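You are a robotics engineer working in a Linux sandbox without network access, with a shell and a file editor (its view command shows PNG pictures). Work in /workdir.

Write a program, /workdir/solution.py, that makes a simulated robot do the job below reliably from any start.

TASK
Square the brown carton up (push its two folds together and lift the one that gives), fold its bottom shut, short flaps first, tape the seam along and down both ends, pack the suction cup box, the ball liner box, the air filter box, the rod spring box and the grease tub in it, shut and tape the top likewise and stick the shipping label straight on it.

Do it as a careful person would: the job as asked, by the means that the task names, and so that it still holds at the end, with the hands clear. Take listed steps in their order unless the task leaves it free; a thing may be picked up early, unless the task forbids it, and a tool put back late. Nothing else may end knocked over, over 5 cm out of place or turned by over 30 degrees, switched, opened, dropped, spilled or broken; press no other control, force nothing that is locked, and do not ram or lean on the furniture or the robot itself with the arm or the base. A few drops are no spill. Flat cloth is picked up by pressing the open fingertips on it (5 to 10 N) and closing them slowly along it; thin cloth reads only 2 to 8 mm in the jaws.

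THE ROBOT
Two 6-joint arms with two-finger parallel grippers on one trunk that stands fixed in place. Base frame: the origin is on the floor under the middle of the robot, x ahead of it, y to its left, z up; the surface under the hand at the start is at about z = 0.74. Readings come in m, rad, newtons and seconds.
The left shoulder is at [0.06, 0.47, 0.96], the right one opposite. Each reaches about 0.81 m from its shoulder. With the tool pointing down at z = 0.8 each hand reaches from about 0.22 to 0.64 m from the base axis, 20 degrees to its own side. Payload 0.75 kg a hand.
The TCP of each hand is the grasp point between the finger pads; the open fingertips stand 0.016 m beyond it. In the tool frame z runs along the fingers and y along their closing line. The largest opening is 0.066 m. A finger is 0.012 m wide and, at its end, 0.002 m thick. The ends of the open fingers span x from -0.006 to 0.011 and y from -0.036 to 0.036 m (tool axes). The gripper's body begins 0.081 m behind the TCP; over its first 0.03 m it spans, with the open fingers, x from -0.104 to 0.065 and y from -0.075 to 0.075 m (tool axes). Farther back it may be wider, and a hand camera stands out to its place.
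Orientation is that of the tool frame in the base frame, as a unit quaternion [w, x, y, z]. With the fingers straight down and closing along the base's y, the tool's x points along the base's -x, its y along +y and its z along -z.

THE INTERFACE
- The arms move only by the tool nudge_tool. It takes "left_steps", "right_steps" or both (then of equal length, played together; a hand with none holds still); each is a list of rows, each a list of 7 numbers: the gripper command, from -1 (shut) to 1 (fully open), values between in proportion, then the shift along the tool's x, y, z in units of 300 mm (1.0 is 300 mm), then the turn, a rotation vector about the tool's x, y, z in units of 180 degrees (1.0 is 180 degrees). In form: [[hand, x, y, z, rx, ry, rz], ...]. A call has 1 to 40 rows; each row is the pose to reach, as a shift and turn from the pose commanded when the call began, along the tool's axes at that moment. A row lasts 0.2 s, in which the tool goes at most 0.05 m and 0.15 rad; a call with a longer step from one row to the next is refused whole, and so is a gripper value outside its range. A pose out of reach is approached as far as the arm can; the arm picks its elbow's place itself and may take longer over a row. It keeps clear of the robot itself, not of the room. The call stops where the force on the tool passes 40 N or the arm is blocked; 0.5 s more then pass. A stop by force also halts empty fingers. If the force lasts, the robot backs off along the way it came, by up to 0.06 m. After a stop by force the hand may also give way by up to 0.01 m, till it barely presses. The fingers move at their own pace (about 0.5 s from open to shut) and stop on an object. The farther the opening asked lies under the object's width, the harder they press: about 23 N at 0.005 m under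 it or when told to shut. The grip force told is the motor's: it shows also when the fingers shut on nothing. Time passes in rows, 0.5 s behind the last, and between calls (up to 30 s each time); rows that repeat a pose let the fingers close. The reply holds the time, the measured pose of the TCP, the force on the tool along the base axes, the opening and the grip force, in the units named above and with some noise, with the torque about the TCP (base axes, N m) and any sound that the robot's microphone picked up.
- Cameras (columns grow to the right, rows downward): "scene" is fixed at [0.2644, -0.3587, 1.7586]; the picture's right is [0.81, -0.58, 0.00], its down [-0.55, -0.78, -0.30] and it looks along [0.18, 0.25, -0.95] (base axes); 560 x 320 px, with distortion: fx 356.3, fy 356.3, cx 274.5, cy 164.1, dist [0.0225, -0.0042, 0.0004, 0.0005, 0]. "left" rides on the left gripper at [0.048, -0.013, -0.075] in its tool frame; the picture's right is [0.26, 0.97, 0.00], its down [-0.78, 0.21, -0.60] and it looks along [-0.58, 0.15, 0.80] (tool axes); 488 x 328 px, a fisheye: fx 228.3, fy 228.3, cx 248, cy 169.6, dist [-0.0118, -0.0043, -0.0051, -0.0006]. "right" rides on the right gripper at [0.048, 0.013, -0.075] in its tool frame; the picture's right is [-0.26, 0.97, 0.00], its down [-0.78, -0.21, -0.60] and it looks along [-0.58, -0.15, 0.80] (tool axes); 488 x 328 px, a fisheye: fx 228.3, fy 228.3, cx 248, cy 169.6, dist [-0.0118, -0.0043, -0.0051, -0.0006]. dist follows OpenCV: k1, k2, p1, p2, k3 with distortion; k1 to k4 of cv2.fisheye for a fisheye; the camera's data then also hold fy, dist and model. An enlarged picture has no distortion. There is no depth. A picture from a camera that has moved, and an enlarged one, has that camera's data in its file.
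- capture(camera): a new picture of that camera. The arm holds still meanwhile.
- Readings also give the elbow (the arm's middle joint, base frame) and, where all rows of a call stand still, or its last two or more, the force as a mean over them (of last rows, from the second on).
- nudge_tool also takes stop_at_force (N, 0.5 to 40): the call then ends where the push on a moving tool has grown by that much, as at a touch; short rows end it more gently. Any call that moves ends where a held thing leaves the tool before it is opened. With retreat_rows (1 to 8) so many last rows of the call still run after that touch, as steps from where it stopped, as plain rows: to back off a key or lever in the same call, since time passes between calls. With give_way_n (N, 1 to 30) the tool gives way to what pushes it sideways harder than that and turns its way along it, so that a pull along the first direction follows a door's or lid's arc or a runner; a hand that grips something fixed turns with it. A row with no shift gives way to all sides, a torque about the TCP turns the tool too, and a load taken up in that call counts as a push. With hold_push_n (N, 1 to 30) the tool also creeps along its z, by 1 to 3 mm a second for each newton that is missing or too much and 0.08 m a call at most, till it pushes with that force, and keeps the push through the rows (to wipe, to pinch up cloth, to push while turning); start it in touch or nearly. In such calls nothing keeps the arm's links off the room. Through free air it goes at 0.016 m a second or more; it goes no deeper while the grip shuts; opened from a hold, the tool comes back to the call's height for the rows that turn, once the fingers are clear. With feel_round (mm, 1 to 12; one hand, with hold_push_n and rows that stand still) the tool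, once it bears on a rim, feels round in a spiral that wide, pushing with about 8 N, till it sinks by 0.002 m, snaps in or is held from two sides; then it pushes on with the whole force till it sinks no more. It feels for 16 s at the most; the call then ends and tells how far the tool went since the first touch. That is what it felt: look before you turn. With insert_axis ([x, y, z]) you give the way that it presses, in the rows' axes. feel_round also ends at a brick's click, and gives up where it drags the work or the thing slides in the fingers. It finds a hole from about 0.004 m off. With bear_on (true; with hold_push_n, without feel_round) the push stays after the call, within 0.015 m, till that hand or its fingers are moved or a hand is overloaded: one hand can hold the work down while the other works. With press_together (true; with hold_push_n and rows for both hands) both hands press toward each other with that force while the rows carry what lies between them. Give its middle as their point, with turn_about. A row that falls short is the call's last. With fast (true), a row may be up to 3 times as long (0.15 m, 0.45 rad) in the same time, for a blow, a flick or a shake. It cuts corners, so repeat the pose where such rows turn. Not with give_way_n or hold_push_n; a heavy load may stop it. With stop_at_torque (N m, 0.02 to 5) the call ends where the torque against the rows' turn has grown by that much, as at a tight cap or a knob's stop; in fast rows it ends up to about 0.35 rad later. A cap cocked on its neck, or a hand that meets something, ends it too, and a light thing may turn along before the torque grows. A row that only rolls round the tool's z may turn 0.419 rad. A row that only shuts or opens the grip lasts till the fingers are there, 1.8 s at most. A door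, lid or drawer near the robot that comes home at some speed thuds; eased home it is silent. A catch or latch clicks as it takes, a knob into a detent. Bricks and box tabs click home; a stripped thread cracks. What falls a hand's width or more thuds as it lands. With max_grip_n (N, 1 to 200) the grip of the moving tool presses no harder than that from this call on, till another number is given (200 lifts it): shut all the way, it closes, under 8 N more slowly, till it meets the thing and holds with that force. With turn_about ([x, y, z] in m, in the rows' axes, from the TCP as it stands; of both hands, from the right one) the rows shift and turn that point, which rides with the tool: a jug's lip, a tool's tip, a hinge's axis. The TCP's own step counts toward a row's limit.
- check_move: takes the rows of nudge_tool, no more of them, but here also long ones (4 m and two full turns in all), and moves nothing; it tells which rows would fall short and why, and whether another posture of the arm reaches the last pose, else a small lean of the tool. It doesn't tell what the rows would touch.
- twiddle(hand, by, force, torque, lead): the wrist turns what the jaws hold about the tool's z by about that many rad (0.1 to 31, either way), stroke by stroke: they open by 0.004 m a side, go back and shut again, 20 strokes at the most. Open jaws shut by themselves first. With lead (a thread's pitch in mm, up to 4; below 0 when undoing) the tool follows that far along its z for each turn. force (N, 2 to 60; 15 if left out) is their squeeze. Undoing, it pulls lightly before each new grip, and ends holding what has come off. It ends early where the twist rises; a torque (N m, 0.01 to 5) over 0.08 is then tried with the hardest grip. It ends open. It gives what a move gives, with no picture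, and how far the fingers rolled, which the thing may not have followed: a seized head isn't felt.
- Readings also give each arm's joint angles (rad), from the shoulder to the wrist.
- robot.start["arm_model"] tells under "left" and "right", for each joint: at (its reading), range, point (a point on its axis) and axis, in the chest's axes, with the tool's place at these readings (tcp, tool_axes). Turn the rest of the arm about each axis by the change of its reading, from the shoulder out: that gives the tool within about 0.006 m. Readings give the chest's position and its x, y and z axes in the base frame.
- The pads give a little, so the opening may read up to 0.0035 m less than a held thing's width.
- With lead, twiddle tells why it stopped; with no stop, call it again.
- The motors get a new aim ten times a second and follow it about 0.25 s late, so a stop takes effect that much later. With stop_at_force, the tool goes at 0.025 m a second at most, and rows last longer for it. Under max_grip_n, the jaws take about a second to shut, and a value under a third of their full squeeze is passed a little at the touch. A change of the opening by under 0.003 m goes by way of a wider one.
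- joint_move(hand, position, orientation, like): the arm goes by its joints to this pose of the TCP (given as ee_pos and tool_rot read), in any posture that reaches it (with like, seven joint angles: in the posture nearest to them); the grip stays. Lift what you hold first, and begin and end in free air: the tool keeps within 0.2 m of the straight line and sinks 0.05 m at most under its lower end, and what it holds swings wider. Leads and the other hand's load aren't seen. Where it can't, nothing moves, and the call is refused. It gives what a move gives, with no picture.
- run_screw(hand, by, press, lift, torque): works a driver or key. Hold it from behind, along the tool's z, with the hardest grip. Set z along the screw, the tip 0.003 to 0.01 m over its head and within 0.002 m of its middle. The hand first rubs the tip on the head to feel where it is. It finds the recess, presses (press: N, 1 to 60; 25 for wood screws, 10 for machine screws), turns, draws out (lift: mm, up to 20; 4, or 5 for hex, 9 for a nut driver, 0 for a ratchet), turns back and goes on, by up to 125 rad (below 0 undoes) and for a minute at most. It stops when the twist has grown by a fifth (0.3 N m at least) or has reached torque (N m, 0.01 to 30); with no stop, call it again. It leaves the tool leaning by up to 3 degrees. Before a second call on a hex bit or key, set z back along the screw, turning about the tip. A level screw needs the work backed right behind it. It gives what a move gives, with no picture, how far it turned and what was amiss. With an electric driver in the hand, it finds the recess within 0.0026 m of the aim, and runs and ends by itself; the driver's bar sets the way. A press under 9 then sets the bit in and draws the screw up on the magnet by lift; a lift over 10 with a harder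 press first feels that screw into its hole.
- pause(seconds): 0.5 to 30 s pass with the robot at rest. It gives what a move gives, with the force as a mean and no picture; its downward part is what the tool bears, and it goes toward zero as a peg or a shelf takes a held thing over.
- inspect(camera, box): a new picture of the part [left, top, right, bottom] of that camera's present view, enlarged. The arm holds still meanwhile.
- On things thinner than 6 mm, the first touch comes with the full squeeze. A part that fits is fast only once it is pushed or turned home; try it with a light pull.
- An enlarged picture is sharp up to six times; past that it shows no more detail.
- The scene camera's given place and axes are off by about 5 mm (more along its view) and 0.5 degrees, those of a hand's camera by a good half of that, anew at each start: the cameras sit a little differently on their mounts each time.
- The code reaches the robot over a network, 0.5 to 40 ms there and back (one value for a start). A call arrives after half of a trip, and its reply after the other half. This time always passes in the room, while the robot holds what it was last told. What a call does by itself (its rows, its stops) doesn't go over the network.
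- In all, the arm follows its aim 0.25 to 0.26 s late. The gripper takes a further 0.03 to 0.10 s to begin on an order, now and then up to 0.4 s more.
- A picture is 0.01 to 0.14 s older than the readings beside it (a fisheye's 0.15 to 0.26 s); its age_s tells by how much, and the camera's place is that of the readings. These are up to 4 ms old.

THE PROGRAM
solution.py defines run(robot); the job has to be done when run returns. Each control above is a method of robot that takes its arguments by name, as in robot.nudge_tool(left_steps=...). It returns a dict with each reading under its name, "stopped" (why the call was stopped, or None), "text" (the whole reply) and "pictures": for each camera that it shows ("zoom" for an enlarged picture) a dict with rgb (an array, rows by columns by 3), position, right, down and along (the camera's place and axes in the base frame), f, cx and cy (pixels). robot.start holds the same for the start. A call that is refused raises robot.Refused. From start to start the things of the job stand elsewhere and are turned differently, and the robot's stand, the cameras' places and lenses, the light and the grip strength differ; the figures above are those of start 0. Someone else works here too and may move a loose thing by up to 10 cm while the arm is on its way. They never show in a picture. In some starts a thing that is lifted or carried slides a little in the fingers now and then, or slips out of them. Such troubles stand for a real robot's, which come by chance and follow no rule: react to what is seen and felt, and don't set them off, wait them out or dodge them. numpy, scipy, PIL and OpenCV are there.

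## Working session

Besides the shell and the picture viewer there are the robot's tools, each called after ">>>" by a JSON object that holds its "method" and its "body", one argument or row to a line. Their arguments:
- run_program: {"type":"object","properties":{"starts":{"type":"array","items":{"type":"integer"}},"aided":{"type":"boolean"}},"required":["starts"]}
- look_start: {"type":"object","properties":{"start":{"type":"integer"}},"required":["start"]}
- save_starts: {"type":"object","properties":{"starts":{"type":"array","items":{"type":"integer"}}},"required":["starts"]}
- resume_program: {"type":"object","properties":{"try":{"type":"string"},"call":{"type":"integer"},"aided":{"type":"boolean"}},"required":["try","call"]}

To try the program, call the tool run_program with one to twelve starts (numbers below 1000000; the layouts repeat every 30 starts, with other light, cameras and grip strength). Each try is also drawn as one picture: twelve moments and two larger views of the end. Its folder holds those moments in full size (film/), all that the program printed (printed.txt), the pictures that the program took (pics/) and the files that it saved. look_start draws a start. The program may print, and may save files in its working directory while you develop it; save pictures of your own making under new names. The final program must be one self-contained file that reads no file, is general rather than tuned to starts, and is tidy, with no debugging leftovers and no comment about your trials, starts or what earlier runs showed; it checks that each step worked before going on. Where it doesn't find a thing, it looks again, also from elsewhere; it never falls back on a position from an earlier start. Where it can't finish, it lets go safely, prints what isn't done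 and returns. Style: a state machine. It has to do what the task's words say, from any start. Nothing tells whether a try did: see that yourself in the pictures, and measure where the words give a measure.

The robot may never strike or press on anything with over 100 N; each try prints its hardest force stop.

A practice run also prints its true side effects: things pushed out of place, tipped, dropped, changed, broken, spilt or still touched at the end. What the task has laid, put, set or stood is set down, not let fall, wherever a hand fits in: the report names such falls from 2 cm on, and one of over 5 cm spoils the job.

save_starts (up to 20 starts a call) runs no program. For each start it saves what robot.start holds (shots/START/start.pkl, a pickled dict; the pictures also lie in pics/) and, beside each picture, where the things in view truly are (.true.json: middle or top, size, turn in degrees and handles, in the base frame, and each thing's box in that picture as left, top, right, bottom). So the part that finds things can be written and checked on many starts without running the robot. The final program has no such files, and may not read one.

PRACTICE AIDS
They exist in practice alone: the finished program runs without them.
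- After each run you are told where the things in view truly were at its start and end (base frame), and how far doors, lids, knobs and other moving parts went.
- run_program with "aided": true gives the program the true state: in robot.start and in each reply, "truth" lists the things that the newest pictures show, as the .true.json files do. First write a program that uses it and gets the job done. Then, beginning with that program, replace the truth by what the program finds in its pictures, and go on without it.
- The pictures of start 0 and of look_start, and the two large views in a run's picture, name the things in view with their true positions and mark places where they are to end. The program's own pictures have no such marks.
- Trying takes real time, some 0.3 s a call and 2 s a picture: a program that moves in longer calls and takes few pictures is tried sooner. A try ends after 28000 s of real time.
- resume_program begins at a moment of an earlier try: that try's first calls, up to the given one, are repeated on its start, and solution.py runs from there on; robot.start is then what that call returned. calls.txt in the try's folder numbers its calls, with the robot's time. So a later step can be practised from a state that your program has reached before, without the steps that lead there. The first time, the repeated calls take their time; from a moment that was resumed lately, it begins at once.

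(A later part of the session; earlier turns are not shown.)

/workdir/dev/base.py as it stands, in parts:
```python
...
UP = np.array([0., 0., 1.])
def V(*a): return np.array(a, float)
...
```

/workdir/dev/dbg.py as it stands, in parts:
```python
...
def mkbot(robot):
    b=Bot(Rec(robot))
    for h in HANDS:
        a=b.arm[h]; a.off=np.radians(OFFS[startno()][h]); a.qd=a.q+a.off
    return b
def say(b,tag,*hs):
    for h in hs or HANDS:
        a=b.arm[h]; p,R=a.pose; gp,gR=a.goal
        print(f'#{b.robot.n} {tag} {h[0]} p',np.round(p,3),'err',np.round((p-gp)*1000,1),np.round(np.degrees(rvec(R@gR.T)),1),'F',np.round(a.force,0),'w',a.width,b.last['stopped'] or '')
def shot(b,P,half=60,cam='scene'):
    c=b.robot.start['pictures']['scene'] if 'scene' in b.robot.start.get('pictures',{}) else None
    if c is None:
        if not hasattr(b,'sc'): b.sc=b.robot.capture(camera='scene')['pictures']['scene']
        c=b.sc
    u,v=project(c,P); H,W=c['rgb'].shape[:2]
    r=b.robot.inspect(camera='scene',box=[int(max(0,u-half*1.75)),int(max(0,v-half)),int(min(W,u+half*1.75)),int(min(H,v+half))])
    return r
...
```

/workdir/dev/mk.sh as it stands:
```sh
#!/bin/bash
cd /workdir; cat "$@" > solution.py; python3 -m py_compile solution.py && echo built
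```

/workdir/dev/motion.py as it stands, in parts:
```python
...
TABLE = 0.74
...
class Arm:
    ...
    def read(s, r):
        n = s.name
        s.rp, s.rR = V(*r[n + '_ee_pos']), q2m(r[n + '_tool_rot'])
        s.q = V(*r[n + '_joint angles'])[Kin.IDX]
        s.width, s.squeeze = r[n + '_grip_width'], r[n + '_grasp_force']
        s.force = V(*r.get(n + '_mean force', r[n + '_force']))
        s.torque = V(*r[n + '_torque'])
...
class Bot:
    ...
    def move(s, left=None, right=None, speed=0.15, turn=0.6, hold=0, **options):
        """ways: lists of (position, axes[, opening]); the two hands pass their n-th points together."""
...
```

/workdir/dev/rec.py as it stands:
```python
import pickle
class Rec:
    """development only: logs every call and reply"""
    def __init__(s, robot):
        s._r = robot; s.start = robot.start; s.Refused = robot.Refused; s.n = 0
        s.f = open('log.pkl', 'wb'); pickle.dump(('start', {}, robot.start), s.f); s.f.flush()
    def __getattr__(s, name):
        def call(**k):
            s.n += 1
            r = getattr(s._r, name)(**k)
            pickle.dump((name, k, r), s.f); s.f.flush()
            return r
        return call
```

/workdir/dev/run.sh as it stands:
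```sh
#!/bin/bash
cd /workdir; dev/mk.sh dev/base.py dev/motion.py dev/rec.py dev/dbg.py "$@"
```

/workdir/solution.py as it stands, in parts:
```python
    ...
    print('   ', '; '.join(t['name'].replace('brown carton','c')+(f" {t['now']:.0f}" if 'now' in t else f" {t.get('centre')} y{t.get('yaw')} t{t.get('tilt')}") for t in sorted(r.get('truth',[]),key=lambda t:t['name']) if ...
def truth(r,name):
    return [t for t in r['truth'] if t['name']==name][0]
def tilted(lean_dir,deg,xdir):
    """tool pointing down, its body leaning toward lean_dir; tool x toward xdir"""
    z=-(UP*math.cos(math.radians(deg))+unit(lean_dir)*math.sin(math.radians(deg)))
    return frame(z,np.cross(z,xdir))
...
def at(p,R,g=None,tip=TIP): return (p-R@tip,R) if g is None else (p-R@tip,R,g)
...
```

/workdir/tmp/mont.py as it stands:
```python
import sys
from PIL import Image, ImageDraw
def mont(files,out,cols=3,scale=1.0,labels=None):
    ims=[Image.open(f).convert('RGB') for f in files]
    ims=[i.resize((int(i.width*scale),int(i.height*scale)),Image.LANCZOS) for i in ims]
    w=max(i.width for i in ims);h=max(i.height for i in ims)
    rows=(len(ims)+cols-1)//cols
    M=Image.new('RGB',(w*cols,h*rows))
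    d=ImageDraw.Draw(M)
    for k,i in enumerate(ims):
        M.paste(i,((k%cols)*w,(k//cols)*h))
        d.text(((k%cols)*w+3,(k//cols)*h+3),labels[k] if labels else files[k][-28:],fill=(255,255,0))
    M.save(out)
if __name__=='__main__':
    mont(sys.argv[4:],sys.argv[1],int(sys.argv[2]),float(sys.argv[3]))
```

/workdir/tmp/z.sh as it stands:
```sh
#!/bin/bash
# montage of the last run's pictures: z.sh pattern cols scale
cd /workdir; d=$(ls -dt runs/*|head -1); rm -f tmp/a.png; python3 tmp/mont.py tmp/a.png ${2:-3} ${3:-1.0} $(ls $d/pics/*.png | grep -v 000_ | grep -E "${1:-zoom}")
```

>>> {"method": "run_program", "body": {
  "starts": [9],
  "aided": true
}}

```text
start 9: the program ran to its end; ended at 33 s after 18 calls; force stops 2, the hardest at 40 N; side effects: none; picture: runs/013_start9/film.png
truly, at the start (base frame, m): suction cup box middle [0.324, 0.103, 0.76], turned -176.0 degrees; brown carton inside top [0.365, -0.095, 0.823], turned -90.0 degrees; ball liner box middle [0.295, 0.19, 0.755], turned -90.0 degrees; air filter box middle [0.44, 0.096, 0.76], turned 127.0 degrees; rod spring box middle [0.471, 0.218, 0.754], turned 67.0 degrees; grease tub middle [0.386, 0.185, 0.759], turned -86.0 degrees; shipping label middle [0.59, 0.14, 0.815], turned -90.0 degrees; brown carton front bottom flap middle [0.319, -0.095, 0.742], turned to 0.0 degrees (shut 90.0, open 0.0); brown carton left bottom flap middle [0.323, -0.06, 0.748], turned to 0.0 degrees (shut 90.0, open 0.0); brown carton back bottom flap middle [0.319, -0.255, 0.751], turned to 0.0 degrees (shut 90.0, open 0.0); brown carton left wall middle [0.41, -0.06, 0.748], turned to 2.0 degrees (shut 90.0, open 0.0); brown carton back wall middle [0.41, -0.255,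 0.751], turned to 178.0 degrees (shut 90.0, open 0.0); brown carton left top flap middle [0.497, -0.06, 0.748], turned to 0.0 degrees (shut 90.0, open 0.0); brown carton front top flap middle [0.501, -0.095, 0.742], turned to 0.0 degrees (shut 90.0, open 0.0); brown carton back top flap middle [0.501, -0.255, 0.751], turned to 0.0 degrees (shut 90.0, open 0.0); folded teal t-shirt middle [0.386, 0.41, 0.791], turned -90.0 degrees
truly, at the end (base frame, m): suction cup box middle [0.324, 0.103, 0.76], turned -176.0 degrees; brown carton inside top [0.398, -0.112, 0.824], turned -93.0 degrees; ball liner box middle [0.295, 0.19, 0.755], turned -90.0 degrees; air filter box middle [0.44, 0.096, 0.76], turned 127.0 degrees; rod spring box middle [0.471, 0.218, 0.754], turned 67.0 degrees; grease tub middle [0.386, 0.185, 0.759], turned -86.0 degrees; shipping label middle [0.59, 0.14, 0.815], turned -90.0 degrees; brown carton left wall middle [0.445, -0.08, 0.749], turned to 2.0 degrees (shut 90.0, open 0.0); brown carton left top flap middle [0.532, -0.085, 0.748], turned to 0.2 degrees (shut 90.0, open 0.0); brown carton front top flap middle [0.534, -0.12, 0.742], turned to -0.1 degrees (shut 90.0, open 0.0); brown carton left bottom flap middle [0.358, -0.075, 0.748], turned to 0.2 degrees (shut 90.0, open 0.0); brown carton front bottom flap middle [0.352, -0.109, 0.742], turned to -0.1 degrees (shut 90.0, open 0.0); brown carton back wall middle [0.433, -0.274, 0.751], turned to 178.0 degrees (shut 90.0, open 0.0); brown carton back top flap middle [0.525, -0.28, 0.751], turned to 0.5 degrees (shut 90.0, open 0.0); red tape gun middle [0.434, -0.489, 0.769], turned 9.0 degrees; brown carton back bottom flap middle [0.342, -0.269, 0.751], turned to 0.5 degrees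 (shut 90.0, open 0.0)
truly, parts that move: brown carton front bottom flap turns from 90 (shut) to 0 (open) degrees: 0 at the start, -0.1 to 0 on the way, -0.1 at the end; brown carton left bottom flap turns from 90 (shut) to 0 (open) degrees: 0 at the start, 0 to 0.2 on the way, 0.2 at the end; brown carton back bottom flap turns from 90 (shut) to 0 (open) degrees: 0 at the start, 0 to 0.5 on the way, 0.5 at the end; brown carton left wall turns from 90 (shut) to 0 (open) degrees: 2 at the start, 2 to 2 on the way, 2 at the end; brown carton back wall turns from 90 (shut) to 0 (open) degrees: 178 at the start, 178 to 178 on the way, 178 at the end; brown carton left top flap turns from 90 (shut) to 0 (open) degrees: 0 at the start, 0 to 0.2 on the way, 0.2 at the end; brown carton front top flap turns from 90 (shut) to 0 (open) degrees: 0 at the start, -0.1 to 0 on the way, -0.1 at the end; brown carton back top flap turns from 90 (shut) to 0 (open) degrees: 0 at the start, 0 to 0.5 on the way, 0.5 at the end
 0.411 -0.376  0.787] err [  1.3 -12.1  -1.8] [-1.  -0.3 -0.6] F [ 4. -6. -4.] w 0.066 
    c back bottom flap 0; c back top flap 0; c back wall 178; c front bottom flap 0; c front top flap 0; c left bottom flap 0; c left top flap 0; c left wall 2
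#9 th40 l p [0.433 0.014 0.761] err [23.2 26.3  3.8] [ 1.7 -0.5  1.3] F [ 2. 12.  9.] w 0.066 
#9 th40 r p [ 0.415 -0.378  0.847] err [  4.5 -20.1  -0.5] [-1.1 -0.5 -2.1] F [  0. -10.  -1.] w 0.066 
    c back bottom flap 0; c back top flap 0; c back wall 178; c front bottom flap 0; c front top flap -0; c left bottom flap 0; c left top flap 0; c left wall 2
#11 th70 l p [0.441 0.008 0.761] err [ 0.5 -0.   0.4] [-0.  0.  0.] F [-2.  3.  4.] w 0.0656 stopped in row 5 (left hand): the force on the tool passed its limit at 40 N (the readings are from after the stop); the commanded pose is now the measured one
#11 th70 r p [ 0.42  -0.381  0.871] err [ 0.3 -0.  -0.4] [ 0.1  0.1 -0. ] F [ 0. -0.  1.] w 0.066 stopped in row 5 (left hand): the force on the tool passed its limit at 40 N (the readings are from after the stop); the commanded pose is now the measured one
    c back bottom flap 0; c back top flap 0; c back wall 178; c front bottom flap 0; c front top flap -0; c left bottom flap 0; c left top flap 0; c left wall 2
#13 th90 l p [ 0.473 -0.077  0.8  ] err [-0.3  0.1 -0. ] [-0.   0.1  0.1] F [ 1. -2.  2.] w 0.066 stopped in row 15 (left hand): the force on the tool passed its limit at 40 N (the readings are from after the stop); the commanded pose is now the measured one
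#13 th90 r p [ 0.422 -0.382  0.904] err [-0.   0.1 -0.1] [ 0.1  0.  -0. ] F [-3. -1. -0.] w 0.066 stopped in row 15 (left hand): the force on the tool passed its limit at 40 N (the readings are from after the stop); the commanded pose is now the measured one
    c back top flap 0; c back wall 178; c front bottom flap -0; c front top flap -0; c left bottom flap 0; c left top flap 0; c left wall 2; c right bottom flap -0; c right top flap -0
#15 rel l p [ 0.472 -0.077  0.799] err [-0.5  0.2 -0.2] [-0.   0.1  0.1] F [ 1. -1.  0.] w 0.066 
#15 rel r p [ 0.423 -0.508  0.989] err [0.5 3.5 4.8] [ 0.4 -1.   0.4] F [ 1.  0. -3.] w 0.066 
    c back bottom flap 0; c back top flap 0; c back wall 178; c front bottom flap -0; c front top flap -0; c left bottom flap 0; c left top flap 0; c left wall 2
    c back bottom flap 0; c back top flap 0; c back wall 178; c front bottom flap -0; c front top flap -0; c left bottom flap 0; c left top flap 0; c left wall 2
```

```bash
/workdir/tmp/z.sh zoom 4 0.8
```

```text
(no output)
```

View /workdir/tmp/a.png

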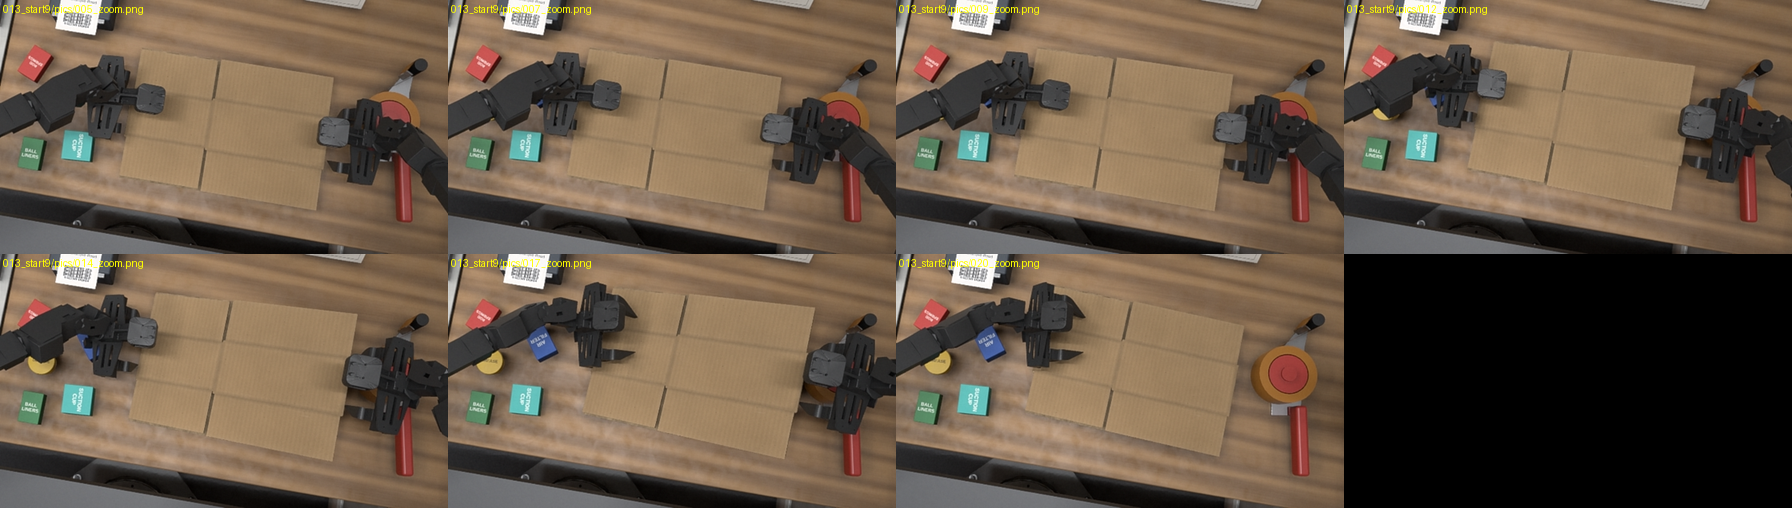

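```bash
cd /workdir; grep '^#' runs/013_start9/printed.txt | head -10 | cut -c1-130; python3 - <<'E'
s=open('dev/e1.py').read()
a=s.index("def truth"); b=s.index("def run")
open('dev/dbg.py','a').write(s[a:b])
E
cat > dev/e1.py <<'E'
def run(robot):
    b=mkbot(robot)
    a=V(0,-1,0); bb=V(1,0,0); O=V(0.41,0.02,TABLE)   # left fold
    RL=tilted(-a,12,-a); RR=tilted(a,12,a)
    b.move(left=at(O-a*0.015+UP*0.12,RL,0.066),right=at(O+a*0.405+UP*0.12,RR,0.066))
    b.move(left=at(O-a*0.015+UP*0.015,RL),right=at(O+a*0.405+UP*0.015,RR))
    b.move(left=at(O-a*0.015+UP*0.001,RL),right=at(O+a*0.405+UP*0.001,RR),speed=0.02); say(b,'down')
    for d in (0.005,0.012,0.02,0.028,0.036,0.044,0.052,0.06):
        st=b.move(left=at(O+a*d+UP*0.001,RL),right=at(O+a*(0.39-d)+UP*0.001,RR),speed=0.015,hold=2); say(b,f'push{d}')
        r=shot(b,O+a*0.2,85); print('   ',[(t['name'][13:],t['now'],t['centre']) for t in r['truth'] if 'wall' in t['name']])
        if st: break
E
dev/run.sh dev/e1.py
```

```text
#1 above l p [0.409 0.035 0.877] err [-1.4  0.4  0. ] [-0.1  0.   0.2] F [-6.  6. -0.] w 0.066 
#1 above r p [ 0.409 -0.386  0.875] err [-1.2 -0.1 -1.5] [-0.1  0.3 -0.2] F [-5. -1.  0.] w 0.066 
#2 low l p [0.409 0.034 0.773] err [-0.5 -0.5  1.7] [ 0.2 -0.   0.1] F [-0. -1.  2.] w 0.066 
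#2 low r p [ 0.409 -0.386  0.772] err [-1.   0.5  1. ] [0.2 0.2 0.2] F [1. 1. 1.] w 0.066 
#3 down l p [0.409 0.035 0.76 ] err [-0.5  0.3  2.5] [0.2 0.1 0.1] F [-3.  3.  7.] w 0.0656 
#3 down r p [ 0.41  -0.385  0.759] err [-0.4  1.4  1.3] [ 0.4 -0.3  0.5] F [0. 2. 6.] w 0.0658 
#5 push l p [0.418 0.022 0.76 ] err [7.9 8.  2.7] [ 0.3 -0.   0.8] F [-6. 12.  7.] w 0.0657 
#5 push r p [ 0.411 -0.379  0.757] err [  1.2 -12.4  -0.2] [-0.3  0.1 -1.8] F [-7. -9.  8.] w 0.0655 
#7 th15 l p [0.418 0.022 0.76 ] err [ 8.3 12.5  2.8] [1.  0.3 0.3] F [-10.  17.   9.] w 0.0649 
#7 th15 r p [ 0.411 -0.376  0.787] err [  1.3 -12.1  -1.8] [-1.  -0.3 -0.6] F [ 4. -6. -4.] w 0.066 
built
```

>>> {"method": "run_program", "body": {
  "starts": [9],
  "aided": true
}}

```text
start 9: the program ran to its end; ended at 14 s after 13 calls; force stops 1, the hardest at 40 N; side effects: kit carton is still touched; kit carton back is still touched; picture: runs/014_start9/film.png
truly, at the start (base frame, m): suction cup box middle [0.324, 0.103, 0.76], turned -176.0 degrees; brown carton inside top [0.365, -0.095, 0.823], turned -90.0 degrees; ball liner box middle [0.295, 0.19, 0.755], turned -90.0 degrees; air filter box middle [0.44, 0.096, 0.76], turned 127.0 degrees; rod spring box middle [0.471, 0.218, 0.754], turned 67.0 degrees; grease tub middle [0.386, 0.185, 0.759], turned -86.0 degrees; shipping label middle [0.59, 0.14, 0.815], turned -90.0 degrees; brown carton front bottom flap middle [0.319, -0.095, 0.742], turned to 0.0 degrees (shut 90.0, open 0.0); brown carton left bottom flap middle [0.323, -0.06, 0.748], turned to 0.0 degrees (shut 90.0, open 0.0); brown carton back bottom flap middle [0.319, -0.255, 0.751], turned to 0.0 degrees (shut 90.0, open 0.0); brown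 carton left wall middle [0.41, -0.06, 0.748], turned to 2.0 degrees (shut 90.0, open 0.0); brown carton back wall middle [0.41, -0.255, 0.751], turned to 178.0 degrees (shut 90.0, open 0.0); brown carton left top flap middle [0.497, -0.06, 0.748], turned to 0.0 degrees (shut 90.0, open 0.0); brown carton front top flap middle [0.501, -0.095, 0.742], turned to 0.0 degrees (shut 90.0, open 0.0); brown carton back top flap middle [0.501, -0.255, 0.751], turned to 0.0 degrees (shut 90.0, open 0.0); folded teal t-shirt middle [0.386, 0.41, 0.791], turned -90.0 degrees
truly, at the end (base frame, m): suction cup box middle [0.324, 0.103, 0.76], turned -176.0 degrees; brown carton inside top [0.378, -0.094, 0.823], turned -92.0 degrees; ball liner box middle [0.295, 0.19, 0.755], turned -90.0 degrees; air filter box middle [0.44, 0.096, 0.76], turned 127.0 degrees; rod spring box middle [0.471, 0.218, 0.754], turned 67.0 degrees; grease tub middle [0.386, 0.185, 0.759], turned -86.0 degrees; shipping label middle [0.59, 0.14, 0.815], turned -90.0 degrees; brown carton right wall middle [0.416, -0.29, 0.745], turned to 2.0 degrees (shut 90.0, open 0.0); brown carton left wall middle [0.424, -0.06, 0.748], turned to 2.0 degrees (shut 90.0, open 0.0); red tape gun middle [0.434, -0.486, 0.769], turned 10.0 degrees; brown carton left top flap middle [0.511, -0.063, 0.748], turned to 0.0 degrees (shut 90.0, open 0.0); brown carton back wall middle [0.418, -0.255, 0.751], turned to 178.0 degrees (shut 90.0, open 0.0); brown carton right top flap middle [0.504, -0.293, 0.745], turned to -0.0 degrees (shut 90.0, open 0.0); brown carton right bottom flap middle [0.329, -0.287, 0.745], turned to -0.0 degrees (shut 90.0, open 0.0); brown carton left bottom flap middle [0.336, -0.057,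 0.748], turned to 0.0 degrees (shut 90.0, open 0.0); brown carton front top flap middle [0.514, -0.098, 0.742], turned to 0.0 degrees (shut 90.0, open 0.0)
truly, parts that move: brown carton front bottom flap turns from 90 (shut) to 0 (open) degrees: 0 at the start, 0 to 0.1 on the way, 0.1 at the end; brown carton left bottom flap turns from 90 (shut) to 0 (open) degrees: 0 at the start, 0 to 0 on the way, 0 at the end; brown carton back bottom flap turns from 90 (shut) to 0 (open) degrees: 0 at the start, 0 to 0 on the way, 0 at the end; brown carton left wall turns from 90 (shut) to 0 (open) degrees: 2 at the start, 2 to 2 on the way, 2 at the end; brown carton back wall turns from 90 (shut) to 0 (open) degrees: 178 at the start, 178 to 178 on the way, 178 at the end; brown carton left top flap turns from 90 (shut) to 0 (open) degrees: 0 at the start, 0 to 0 on the way, 0 at the end; brown carton front top flap turns from 90 (shut) to 0 (open) degrees: 0 at the start, 0 to 0 on the way, 0 at the end; brown carton back top flap turns from 90 (shut) to 0 (open) degrees: 0 at the start, 0 to 0 on the way, 0 at the end
#3 down l p [0.41  0.034 0.76 ] err [-0.2 -0.3  2.4] [-0.  -0.2 -0.2] F [-2.  3.  7.] w 0.0657 
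#3 down r p [ 0.409 -0.383  0.757] err [-1.2  0.9 -0.7] [0.3 0.1 0.1] F [1. 2. 3.] w 0.066 
#4 push0.005 l p [0.417 0.024 0.76 ] err [7.1 9.2 2.8] [0.6 0.1 0.6] F [-8. 14.  8.] w 0.0653 
#4 push0.005 r p [ 0.411 -0.376  0.757] err [  0.5 -11.6  -0.9] [-0.6  0.1 -1.1] F [-6. -8.  6.] w 0.0658 
    [('left wall', 2.0, [0.411, -0.058, 0.748]), ('back wall', 178.0, [0.41, -0.253, 0.751])]
#6 push0.012 l p [0.419 0.023 0.76 ] err [ 9.3 15.3  2.7] [1.7 0.4 0.3] F [-13.  22.  13.] w 0.0645 
#6 push0.012 r p [ 0.411 -0.376  0.756] err [  0.8 -18.5  -1.1] [-0.7  0.2 -1.1] F [ -7. -12.   7.] w 0.0657 
    [('left wall', 2.0, [0.413, -0.058, 0.749]), ('back wall', 178.0, [0.411, -0.253, 0.751])]
#8 push0.02 l p [0.424 0.022 0.76 ] err [13.6 22.1  2.9] [2.5 0.4 0.3] F [-14.  27.  15.] w 0.0652 
#8 push0.02 r p [ 0.412 -0.377  0.756] err [  2.5 -27.1  -1.2] [-1.1  0.2 -1.6] F [ -8. -17.  10.] w 0.066 
    [('left wall', 2.0, [0.416, -0.059, 0.748]), ('back wall', 178.0, [0.413, -0.254, 0.751])]
#10 push0.028 l p [0.429 0.021 0.76 ] err [18.7 29.6  2.7] [3.  0.3 0.5] F [-11.  27.  16.] w 0.0659 
#10 push0.028 r p [ 0.414 -0.377  0.756] err [  3.9 -35.8  -1.3] [-1.5  0.3 -2. ] F [-10. -23.  12.] w 0.066 
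    [('left wall', 2.0, [0.42, -0.06, 0.748]), ('back wall', 178.0, [0.416, -0.255, 0.751])]
#12 push0.036 l p [0.433 0.021 0.76 ] err [-0.  -0.   0.4] [-0.1  0.   0. ] F [ 4. -5.  3.] w 0.0657 stopped in row 3 (left hand): the force on the tool passed its limit at 40 N (the readings are from after the stop); the commanded pose is now the measured one
#12 push0.036 r p [ 0.414 -0.378  0.757] err [-0.3 -0.4  0.1] [ 0.1 -0.  -0.1] F [-0. -1.  4.] w 0.0659 stopped in row 3 (left hand): the force on the tool passed its limit at 40 N (the readings are from after the stop); the commanded pose is now the measured one
    [('left wall', 2.0, [0.424, -0.06, 0.748]), ('back wall', 178.0, [0.418, -0.255, 0.751])]
```

```bash
cd /workdir; cat > dev/e1.py <<'E'
def run(robot):
    b=mkbot(robot)
    a=V(0,-1,0); bb=V(1,0,0); O=V(0.41,0.02,TABLE)   # left fold
    RL=tilted(-a,15,-a); RR=tilted(a,12,a)
    b.move(left=at(O-a*0.015+UP*0.12,RL,0.066),right=at(O+a*0.405+UP*0.12,RR,0.066))
    b.move(left=at(O-a*0.015+UP*0.015,RL),right=at(O+a*0.405+UP*0.015,RR))
    b.move(left=at(O-a*0.015+UP*0.003,RL),right=at(O+a*0.405+UP*0.002,RR),speed=0.02); say(b,'down')
    for d,zl,z in ((0.005,0.003,0.002),(0.008,0.003,0.035),(0.014,0.004,0.035),(0.02,0.005,0.035),(0.026,0.006,0.035),(0.032,0.007,0.035),(0.038,0.008,0.035),(0.044,0.009,0.035),(0.05,0.01,0.035)):
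        st=b.move(left=at(O+a*d+UP*zl,RL),right=at(O+a*(0.39-d)+UP*z,RR),speed=0.02,hold=2); say(b,f'push{d}')
        r=b.robot.capture(camera='scene'); w=[(t['name'][13:],t['now'],t['centre']) for t in r['truth'] if 'wall' in t['name']]; print('   ',w)
        if st or min(k[1] if k[1]<90 else 180-k[1] for k in w)>7: break
E
dev/run.sh dev/e1.py
```

```text
built
```

>>> {"method": "run_program", "body": {
  "starts": [9],
  "aided": true
}}

```text
start 9: the program ran to its end; ended at 17 s after 17 calls; force stops 1, the hardest at 40 N; side effects: kit carton is still touched; kit carton left is still touched; kit carton back is still touched; picture: runs/015_start9/film.png
truly, at the start (base frame, m): suction cup box middle [0.324, 0.103, 0.76], turned -176.0 degrees; brown carton inside top [0.365, -0.095, 0.823], turned -90.0 degrees; ball liner box middle [0.295, 0.19, 0.755], turned -90.0 degrees; air filter box middle [0.44, 0.096, 0.76], turned 127.0 degrees; rod spring box middle [0.471, 0.218, 0.754], turned 67.0 degrees; grease tub middle [0.386, 0.185, 0.759], turned -86.0 degrees; shipping label middle [0.59, 0.14, 0.815], turned -90.0 degrees; brown carton front bottom flap middle [0.319, -0.095, 0.742], turned to 0.0 degrees (shut 90.0, open 0.0); brown carton left bottom flap middle [0.323, -0.06, 0.748], turned to 0.0 degrees (shut 90.0, open 0.0); brown carton back bottom flap middle [0.319, -0.255, 0.751], turned to 0.0 degrees (shut 90.0, open 0.0); brown carton left wall middle [0.41, -0.06, 0.748], turned to 2.0 degrees (shut 90.0, open 0.0); brown carton back wall middle [0.41, -0.255, 0.751], turned to 178.0 degrees (shut 90.0, open 0.0); brown carton left top flap middle [0.497, -0.06, 0.748], turned to 0.0 degrees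 (shut 90.0, open 0.0); brown carton front top flap middle [0.501, -0.095, 0.742], turned to 0.0 degrees (shut 90.0, open 0.0); brown carton back top flap middle [0.501, -0.255, 0.751], turned to 0.0 degrees (shut 90.0, open 0.0); folded teal t-shirt middle [0.386, 0.41, 0.791], turned -90.0 degrees
truly, at the end (base frame, m): suction cup box middle [0.324, 0.103, 0.76], turned -176.0 degrees; brown carton inside top [0.379, -0.089, 0.832], turned -92.0 degrees; ball liner box middle [0.295, 0.19, 0.755], turned -90.0 degrees; air filter box middle [0.44, 0.096, 0.76], turned 127.0 degrees; rod spring box middle [0.471, 0.218, 0.754], turned 67.0 degrees; grease tub middle [0.386, 0.185, 0.759], turned -86.0 degrees; shipping label middle [0.59, 0.14, 0.815], turned -90.0 degrees; brown carton left wall middle [0.424, -0.061, 0.754], turned to 2.1 degrees (shut 90.0, open 0.0); brown carton right wall middle [0.418, -0.291, 0.768], turned to 2.1 degrees (shut 90.0, open 0.0); red tape gun middle [0.434, -0.486, 0.769], turned 10.0 degrees; brown carton left top flap middle [0.511, -0.063, 0.754], turned to 0.0 degrees (shut 90.0, open 0.0); brown carton back wall middle [0.419, -0.255, 0.772], turned to 177.9 degrees (shut 90.0, open 0.0); brown carton right top flap middle [0.505, -0.293, 0.768], turned to -0.0 degrees (shut 90.0, open 0.0); brown carton right bottom flap middle [0.33, -0.288, 0.768], turned to -0.0 degrees (shut 90.0, open 0.0); brown carton left bottom flap middle [0.337, -0.058, 0.754], turned to 0.0 degrees (shut 90.0, open 0.0); brown carton front top flap middle [0.514, -0.099, 0.75], turned to 0.0 degrees (shut 90.0, open 0.0)
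truly, parts that move: brown carton front bottom flap turns from 90 (shut) to 0 (open) degrees: 0 at the start, 0 to 0 on the way, 0 at the end; brown carton left bottom flap turns from 90 (shut) to 0 (open) degrees: 0 at the start, 0 to 0 on the way, 0 at the end; brown carton back bottom flap turns from 90 (shut) to 0 (open) degrees: 0 at the start, 0 to 0 on the way, 0 at the end; brown carton left wall turns from 90 (shut) to 0 (open) degrees: 2 at the start, 2 to 2.1 on the way, 2.1 at the end; brown carton back wall turns from 90 (shut) to 0 (open) degrees: 178 at the start, 177.9 to 178 on the way, 177.9 at the end; brown carton left top flap turns from 90 (shut) to 0 (open) degrees: 0 at the start, 0 to 0 on the way, 0 at the end; brown carton front top flap turns from 90 (shut) to 0 (open) degrees: 0 at the start, 0 to 0 on the way, 0 at the end; brown carton back top flap turns from 90 (shut) to 0 (open) degrees: 0 at the start, 0 to 0 on the way, 0 at the end
4  0.757] err [-1.4  0.8 -1.3] [0.2 0.2 0.2] F [1. 2. 2.] w 0.066 
#4 push0.005 l p [0.416 0.025 0.761] err [ 6.2 10.1  1.1] [0.9 0.1 0.2] F [-9. 15.  9.] w 0.0655 
#4 push0.005 r p [ 0.41  -0.374  0.757] err [-0.1 -9.9 -1.8] [-0.3  0.2 -0.5] F [-5. -7.  3.] w 0.066 
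    [('left wall', 2.0, [0.411, -0.056, 0.749]), ('back wall', 178.0, [0.411, -0.252, 0.751])]
#6 push0.008 l p [0.418 0.024 0.76 ] err [ 8.  11.4  1. ] [0.9 0.1 0.2] F [-8. 15.  7.] w 0.0659 
#6 push0.008 r p [ 0.411 -0.373  0.789] err [  0.6 -11.6  -2.6] [-0.9  0.3 -0.5] F [ 0. -6. -4.] w 0.066 
    [('left wall', 2.0, [0.413, -0.057, 0.755]), ('back wall', 178.0, [0.412, -0.251, 0.773])]
#8 push0.014 l p [0.42  0.023 0.761] err [10.3 16.8  0.1] [1.6 0.4 0. ] F [-11.  20.  10.] w 0.0648 
#8 push0.014 r p [ 0.411 -0.373  0.789] err [  0.9 -17.9  -2.4] [-1.1  0.3 -0.7] F [ -1. -11.  -2.] w 0.066 
    [('left wall', 2.0, [0.415, -0.058, 0.755]), ('back wall', 178.0, [0.413, -0.252, 0.774])]
#10 push0.02 l p [0.422 0.022 0.76 ] err [12.3 22.1 -1. ] [2.2 0.3 0.3] F [-13.  25.  12.] w 0.0648 
#10 push0.02 r p [ 0.412 -0.374  0.789] err [  2.2 -24.7  -2.3] [-1.2 -0.1 -1. ] F [ -3. -15.   0.] w 0.066 
    [('left wall', 2.1, [0.417, -0.058, 0.755]), ('back wall', 177.9, [0.414, -0.252, 0.774])]
#12 push0.026 l p [0.425 0.021 0.761] err [15.2 27.1 -1.9] [2.7 0.4 0.4] F [-14.  28.  12.] w 0.0648 
#12 push0.026 r p [ 0.413 -0.375  0.789] err [  3.4 -31.6  -2. ] [-1.7 -0.2 -1.3] F [ -5. -19.   3.] w 0.066 
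    [('left wall', 2.1, [0.419, -0.059, 0.755]), ('back wall', 177.9, [0.416, -0.253, 0.774])]
#14 push0.032 l p [0.429 0.021 0.761] err [18.5 32.3 -2.9] [3.2 0.6 0.4] F [-15.  32.  13.] w 0.0649 
#14 push0.032 r p [ 0.414 -0.376  0.787] err [  3.5 -38.2  -4.1] [-1.9  0.1 -1.5] F [ -6. -23.   3.] w 0.066 
    [('left wall', 2.1, [0.422, -0.06, 0.755]), ('back wall', 177.9, [0.417, -0.254, 0.772])]
#16 push0.038 l p [0.431 0.021 0.76 ] err [-0.4  0.   0.1] [-0.  0. -0.] F [ 4. -4.  3.] w 0.066 stopped in row 2 (left hand): the force on the tool passed its limit at 40 N (the readings are from after the stop); the commanded pose is now the measured one
#16 push0.038 r p [ 0.415 -0.377  0.787] err [-0.2  0.1 -0.2] [ 0.1 -0.  -0.1] F [ 1.  1. -1.] w 0.066 stopped in row 2 (left hand): the force on the tool passed its limit at 40 N (the readings are from after the stop); the commanded pose is now the measured one
    [('left wall', 2.1, [0.424, -0.061, 0.754]), ('back wall', 177.9, [0.419, -0.255, 0.772])]
```

```bash
cd /workdir; cat > dev/e1.py <<'E'
def run(robot):
    b=mkbot(robot)
    a=V(0,-1,0); bb=V(1,0,0); O=V(0.41,0.02,TABLE)   # left fold
    RL=tilted(-a,24,-a); RR=tilted(a,10,a)
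    b.move(left=at(O-a*0.012+UP*0.12,RL,0.066),right=at(O+a*0.405+UP*0.12,RR,0.066))
    b.move(left=at(O-a*0.012+UP*0.015,RL),right=at(O+a*0.405+UP*0.015,RR))
    b.move(left=at(O-a*0.012+UP*0.001,RL),right=at(O+a*0.405+UP*0.002,RR),speed=0.02); say(b,'down')
    b.move(left=at(O+a*0.012+UP*0.001,RL),speed=0.02); say(b,'in')
    for d,z in ((0.0,0.002),(0.005,0.025),(0.02,0.025),(0.03,0.025),(0.04,0.025),(0.05,0.025),(0.058,0.025),(0.066,0.025),(0.074,0.025),(0.08,0.025)):
        st=b.move(right=at(O+a*(0.39-d)+UP*z,RR),speed=0.02,hold=2); say(b,f'push{d}')
        r=b.robot.capture(camera='scene'); w=[(t['name'][13:],t['now'],t['centre']) for t in r['truth'] if 'wall' in t['name']]; print('   ',w[:1])
        if st or min(k[1] if k[1]<90 else 180-k[1] for k in w)>5: break
    b.robot.inspect(camera='left',box=[100,50,400,250]);b.robot.inspect(camera='right',box=[100,50,400,250])
E
dev/run.sh dev/e1.py
```

```text
built
```

>>> {"method": "run_program", "body": {
  "starts": [9],
  "aided": true
}}

```text
start 9: the program ran to its end; ended at 15 s after 14 calls; force stops 0; side effects: kit carton is still touched; kit carton left is still touched; kit carton back is still touched; picture: runs/016_start9/film.png
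truly, at the start (base frame, m): suction cup box middle [0.324, 0.103, 0.76], turned -176.0 degrees; brown carton inside top [0.365, -0.095, 0.823], turned -90.0 degrees; ball liner box middle [0.295, 0.19, 0.755], turned -90.0 degrees; air filter box middle [0.44, 0.096, 0.76], turned 127.0 degrees; rod spring box middle [0.471, 0.218, 0.754], turned 67.0 degrees; grease tub middle [0.386, 0.185, 0.759], turned -86.0 degrees; shipping label middle [0.59, 0.14, 0.815], turned -90.0 degrees; brown carton front bottom flap middle [0.319, -0.095, 0.742], turned to 0.0 degrees (shut 90.0, open 0.0); brown carton left bottom flap middle [0.323, -0.06, 0.748], turned to 0.0 degrees (shut 90.0, open 0.0); brown carton back bottom flap middle [0.319, -0.255, 0.751], turned to 0.0 degrees (shut 90.0, open 0.0); brown carton left wall middle [0.41, -0.06, 0.748], turned to 2.0 degrees (shut 90.0, open 0.0); brown carton back wall middle [0.41, -0.255, 0.751], turned to 178.0 degrees (shut 90.0, open 0.0); brown carton left top flap middle [0.497, -0.06, 0.748], turned to 0.0 degrees (shut 90.0, open 0.0); brown carton front top flap middle [0.501, -0.095, 0.742], turned to 0.0 degrees (shut 90.0, open 0.0); brown carton back top flap middle [0.501, -0.255, 0.751], turned to 0.0 degrees (shut 90.0, open 0.0); folded teal t-shirt middle [0.386, 0.41, 0.791], turned -90.0 degrees
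truly, at the end (base frame, m): suction cup box middle [0.324, 0.103, 0.76], turned -176.0 degrees; brown carton inside top [0.376, -0.096, 0.824], turned -90.0 degrees; ball liner box middle [0.295, 0.19, 0.755], turned -90.0 degrees; air filter box middle [0.44, 0.096, 0.76], turned 127.0 degrees; rod spring box middle [0.471, 0.218, 0.754], turned 67.0 degrees; grease tub middle [0.386, 0.185, 0.759], turned -86.0 degrees; shipping label middle [0.59, 0.14, 0.815], turned -90.0 degrees; brown carton left wall middle [0.421, -0.06, 0.76], turned to 9.8 degrees (shut 90.0, open 0.0); brown carton right wall middle [0.421, -0.29, 0.755], turned to 9.8 degrees (shut 90.0, open 0.0); red tape gun middle [0.434, -0.486, 0.769], turned 10.0 degrees; brown carton left top flap middle [0.508, -0.06, 0.76], turned to 0.0 degrees (shut 90.0, open 0.0); brown carton right bottom flap middle [0.334, -0.29, 0.755], turned to -0.0 degrees (shut 90.0, open 0.0); brown carton back wall middle [0.421, -0.254, 0.773], turned to 170.2 degrees (shut 90.0, open 0.0); brown carton right top flap middle [0.508, -0.29, 0.755], turned to -0.0 degrees (shut 90.0, open 0.0); brown carton left bottom flap middle [0.334, -0.06, 0.76], turned to 0.0 degrees (shut 90.0, open 0.0); brown carton back bottom flap middle [0.33, -0.254, 0.773], turned to 0.0 degrees (shut 90.0, open 0.0)
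truly, parts that move: brown carton front bottom flap turns from 90 (shut) to 0 (open) degrees: 0 at the start, 0 to 0 on the way, 0 at the end; brown carton left bottom flap turns from 90 (shut) to 0 (open) degrees: 0 at the start, 0 to 0 on the way, 0 at the end; brown carton back bottom flap turns from 90 (shut) to 0 (open) degrees: 0 at the start, 0 to 0 on the way, 0 at the end; brown carton left wall turns from 90 (shut) to 0 (open) degrees: 2 at the start, 2 to 9.8 on the way, 9.8 at the end; brown carton back wall turns from 90 (shut) to 0 (open) degrees: 178 at the start, 170.2 to 178 on the way, 170.2 at the end; brown carton left top flap turns from 90 (shut) to 0 (open) degrees: 0 at the start, 0 to 0 on the way, 0 at the end; brown carton front top flap turns from 90 (shut) to 0 (open) degrees: 0 at the start, 0 to 0.6 on the way, 0.6 at the end; brown carton back top flap turns from 90 (shut) to 0 (open) degrees: 0 at the start, 0 to 0 on the way, 0 at the end
#3 down l p [0.409 0.036 0.761] err [-0.7  0.9  3.6] [-0.   0.1  0. ] F [-8.  9. 10.] w 0.0653 
#3 down r p [ 0.409 -0.384  0.758] err [-1.3 -0.6 -0.6] [-0.3  0.2  0.1] F [1. 0. 1.] w 0.066 
#4 in l p [0.421 0.019 0.761] err [11.   8.5  3.7] [-0.2 -0.2  1.2] F [-3.  8.  4.] w 0.0658 
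#4 in r p [ 0.408 -0.385  0.758] err [-1.6 -0.7 -0.9] [-0.3  0.2  0.1] F [0. 0. 3.] w 0.066 
#5 push0.0 l p [0.421 0.018 0.761] err [10.6  7.2  3.5] [-0.1 -0.4  0.9] F [-3.  9.  6.] w 0.0659 
#5 push0.0 r p [ 0.409 -0.383  0.756] err [ -0.5 -14.4  -2. ] [-0.9  0.4 -1.1] F [ -7. -10.   5.] w 0.0657 
    [('left wall', 2.0, [0.418, -0.066, 0.749])]
#7 push0.005 l p [0.421 0.018 0.761] err [10.6  7.4  3.5] [ 0.  -0.5  0.9] F [-3. 10.  7.] w 0.0659 
#7 push0.005 r p [ 0.41  -0.382  0.778] err [  0.2 -17.9  -3.5] [-0.7  0.2 -0.7] F [ -1. -10.  -4.] w 0.066 
    [('left wall', 2.0, [0.418, -0.065, 0.753])]
#9 push0.02 l p [0.421 0.019 0.761] err [11.1  8.1  3.5] [ 0.2 -0.4  0.8] F [-3. 10. 10.] w 0.066 
#9 push0.02 r p [ 0.413 -0.381  0.779] err [  3.4 -32.4  -2.1] [-1.4 -0.1 -1.4] F [ -5. -18.   2.] w 0.066 
    [('left wall', 2.0, [0.419, -0.064, 0.753])]
#11 push0.03 l p [0.424 0.023 0.761] err [13.6 12.   3.6] [ 0.5 -0.4  0.7] F [-3. 13. 11.] w 0.066 
#11 push0.03 r p [ 0.414 -0.376  0.779] err [  4.4 -37.4  -2.8] [-1.9  0.5 -1.5] F [ -6. -22.   3.] w 0.066 
    [('left wall', 9.8, [0.421, -0.06, 0.76])]
```

```bash
/workdir/tmp/z.sh zoom 2 1.2
```

```text
(no output)
```

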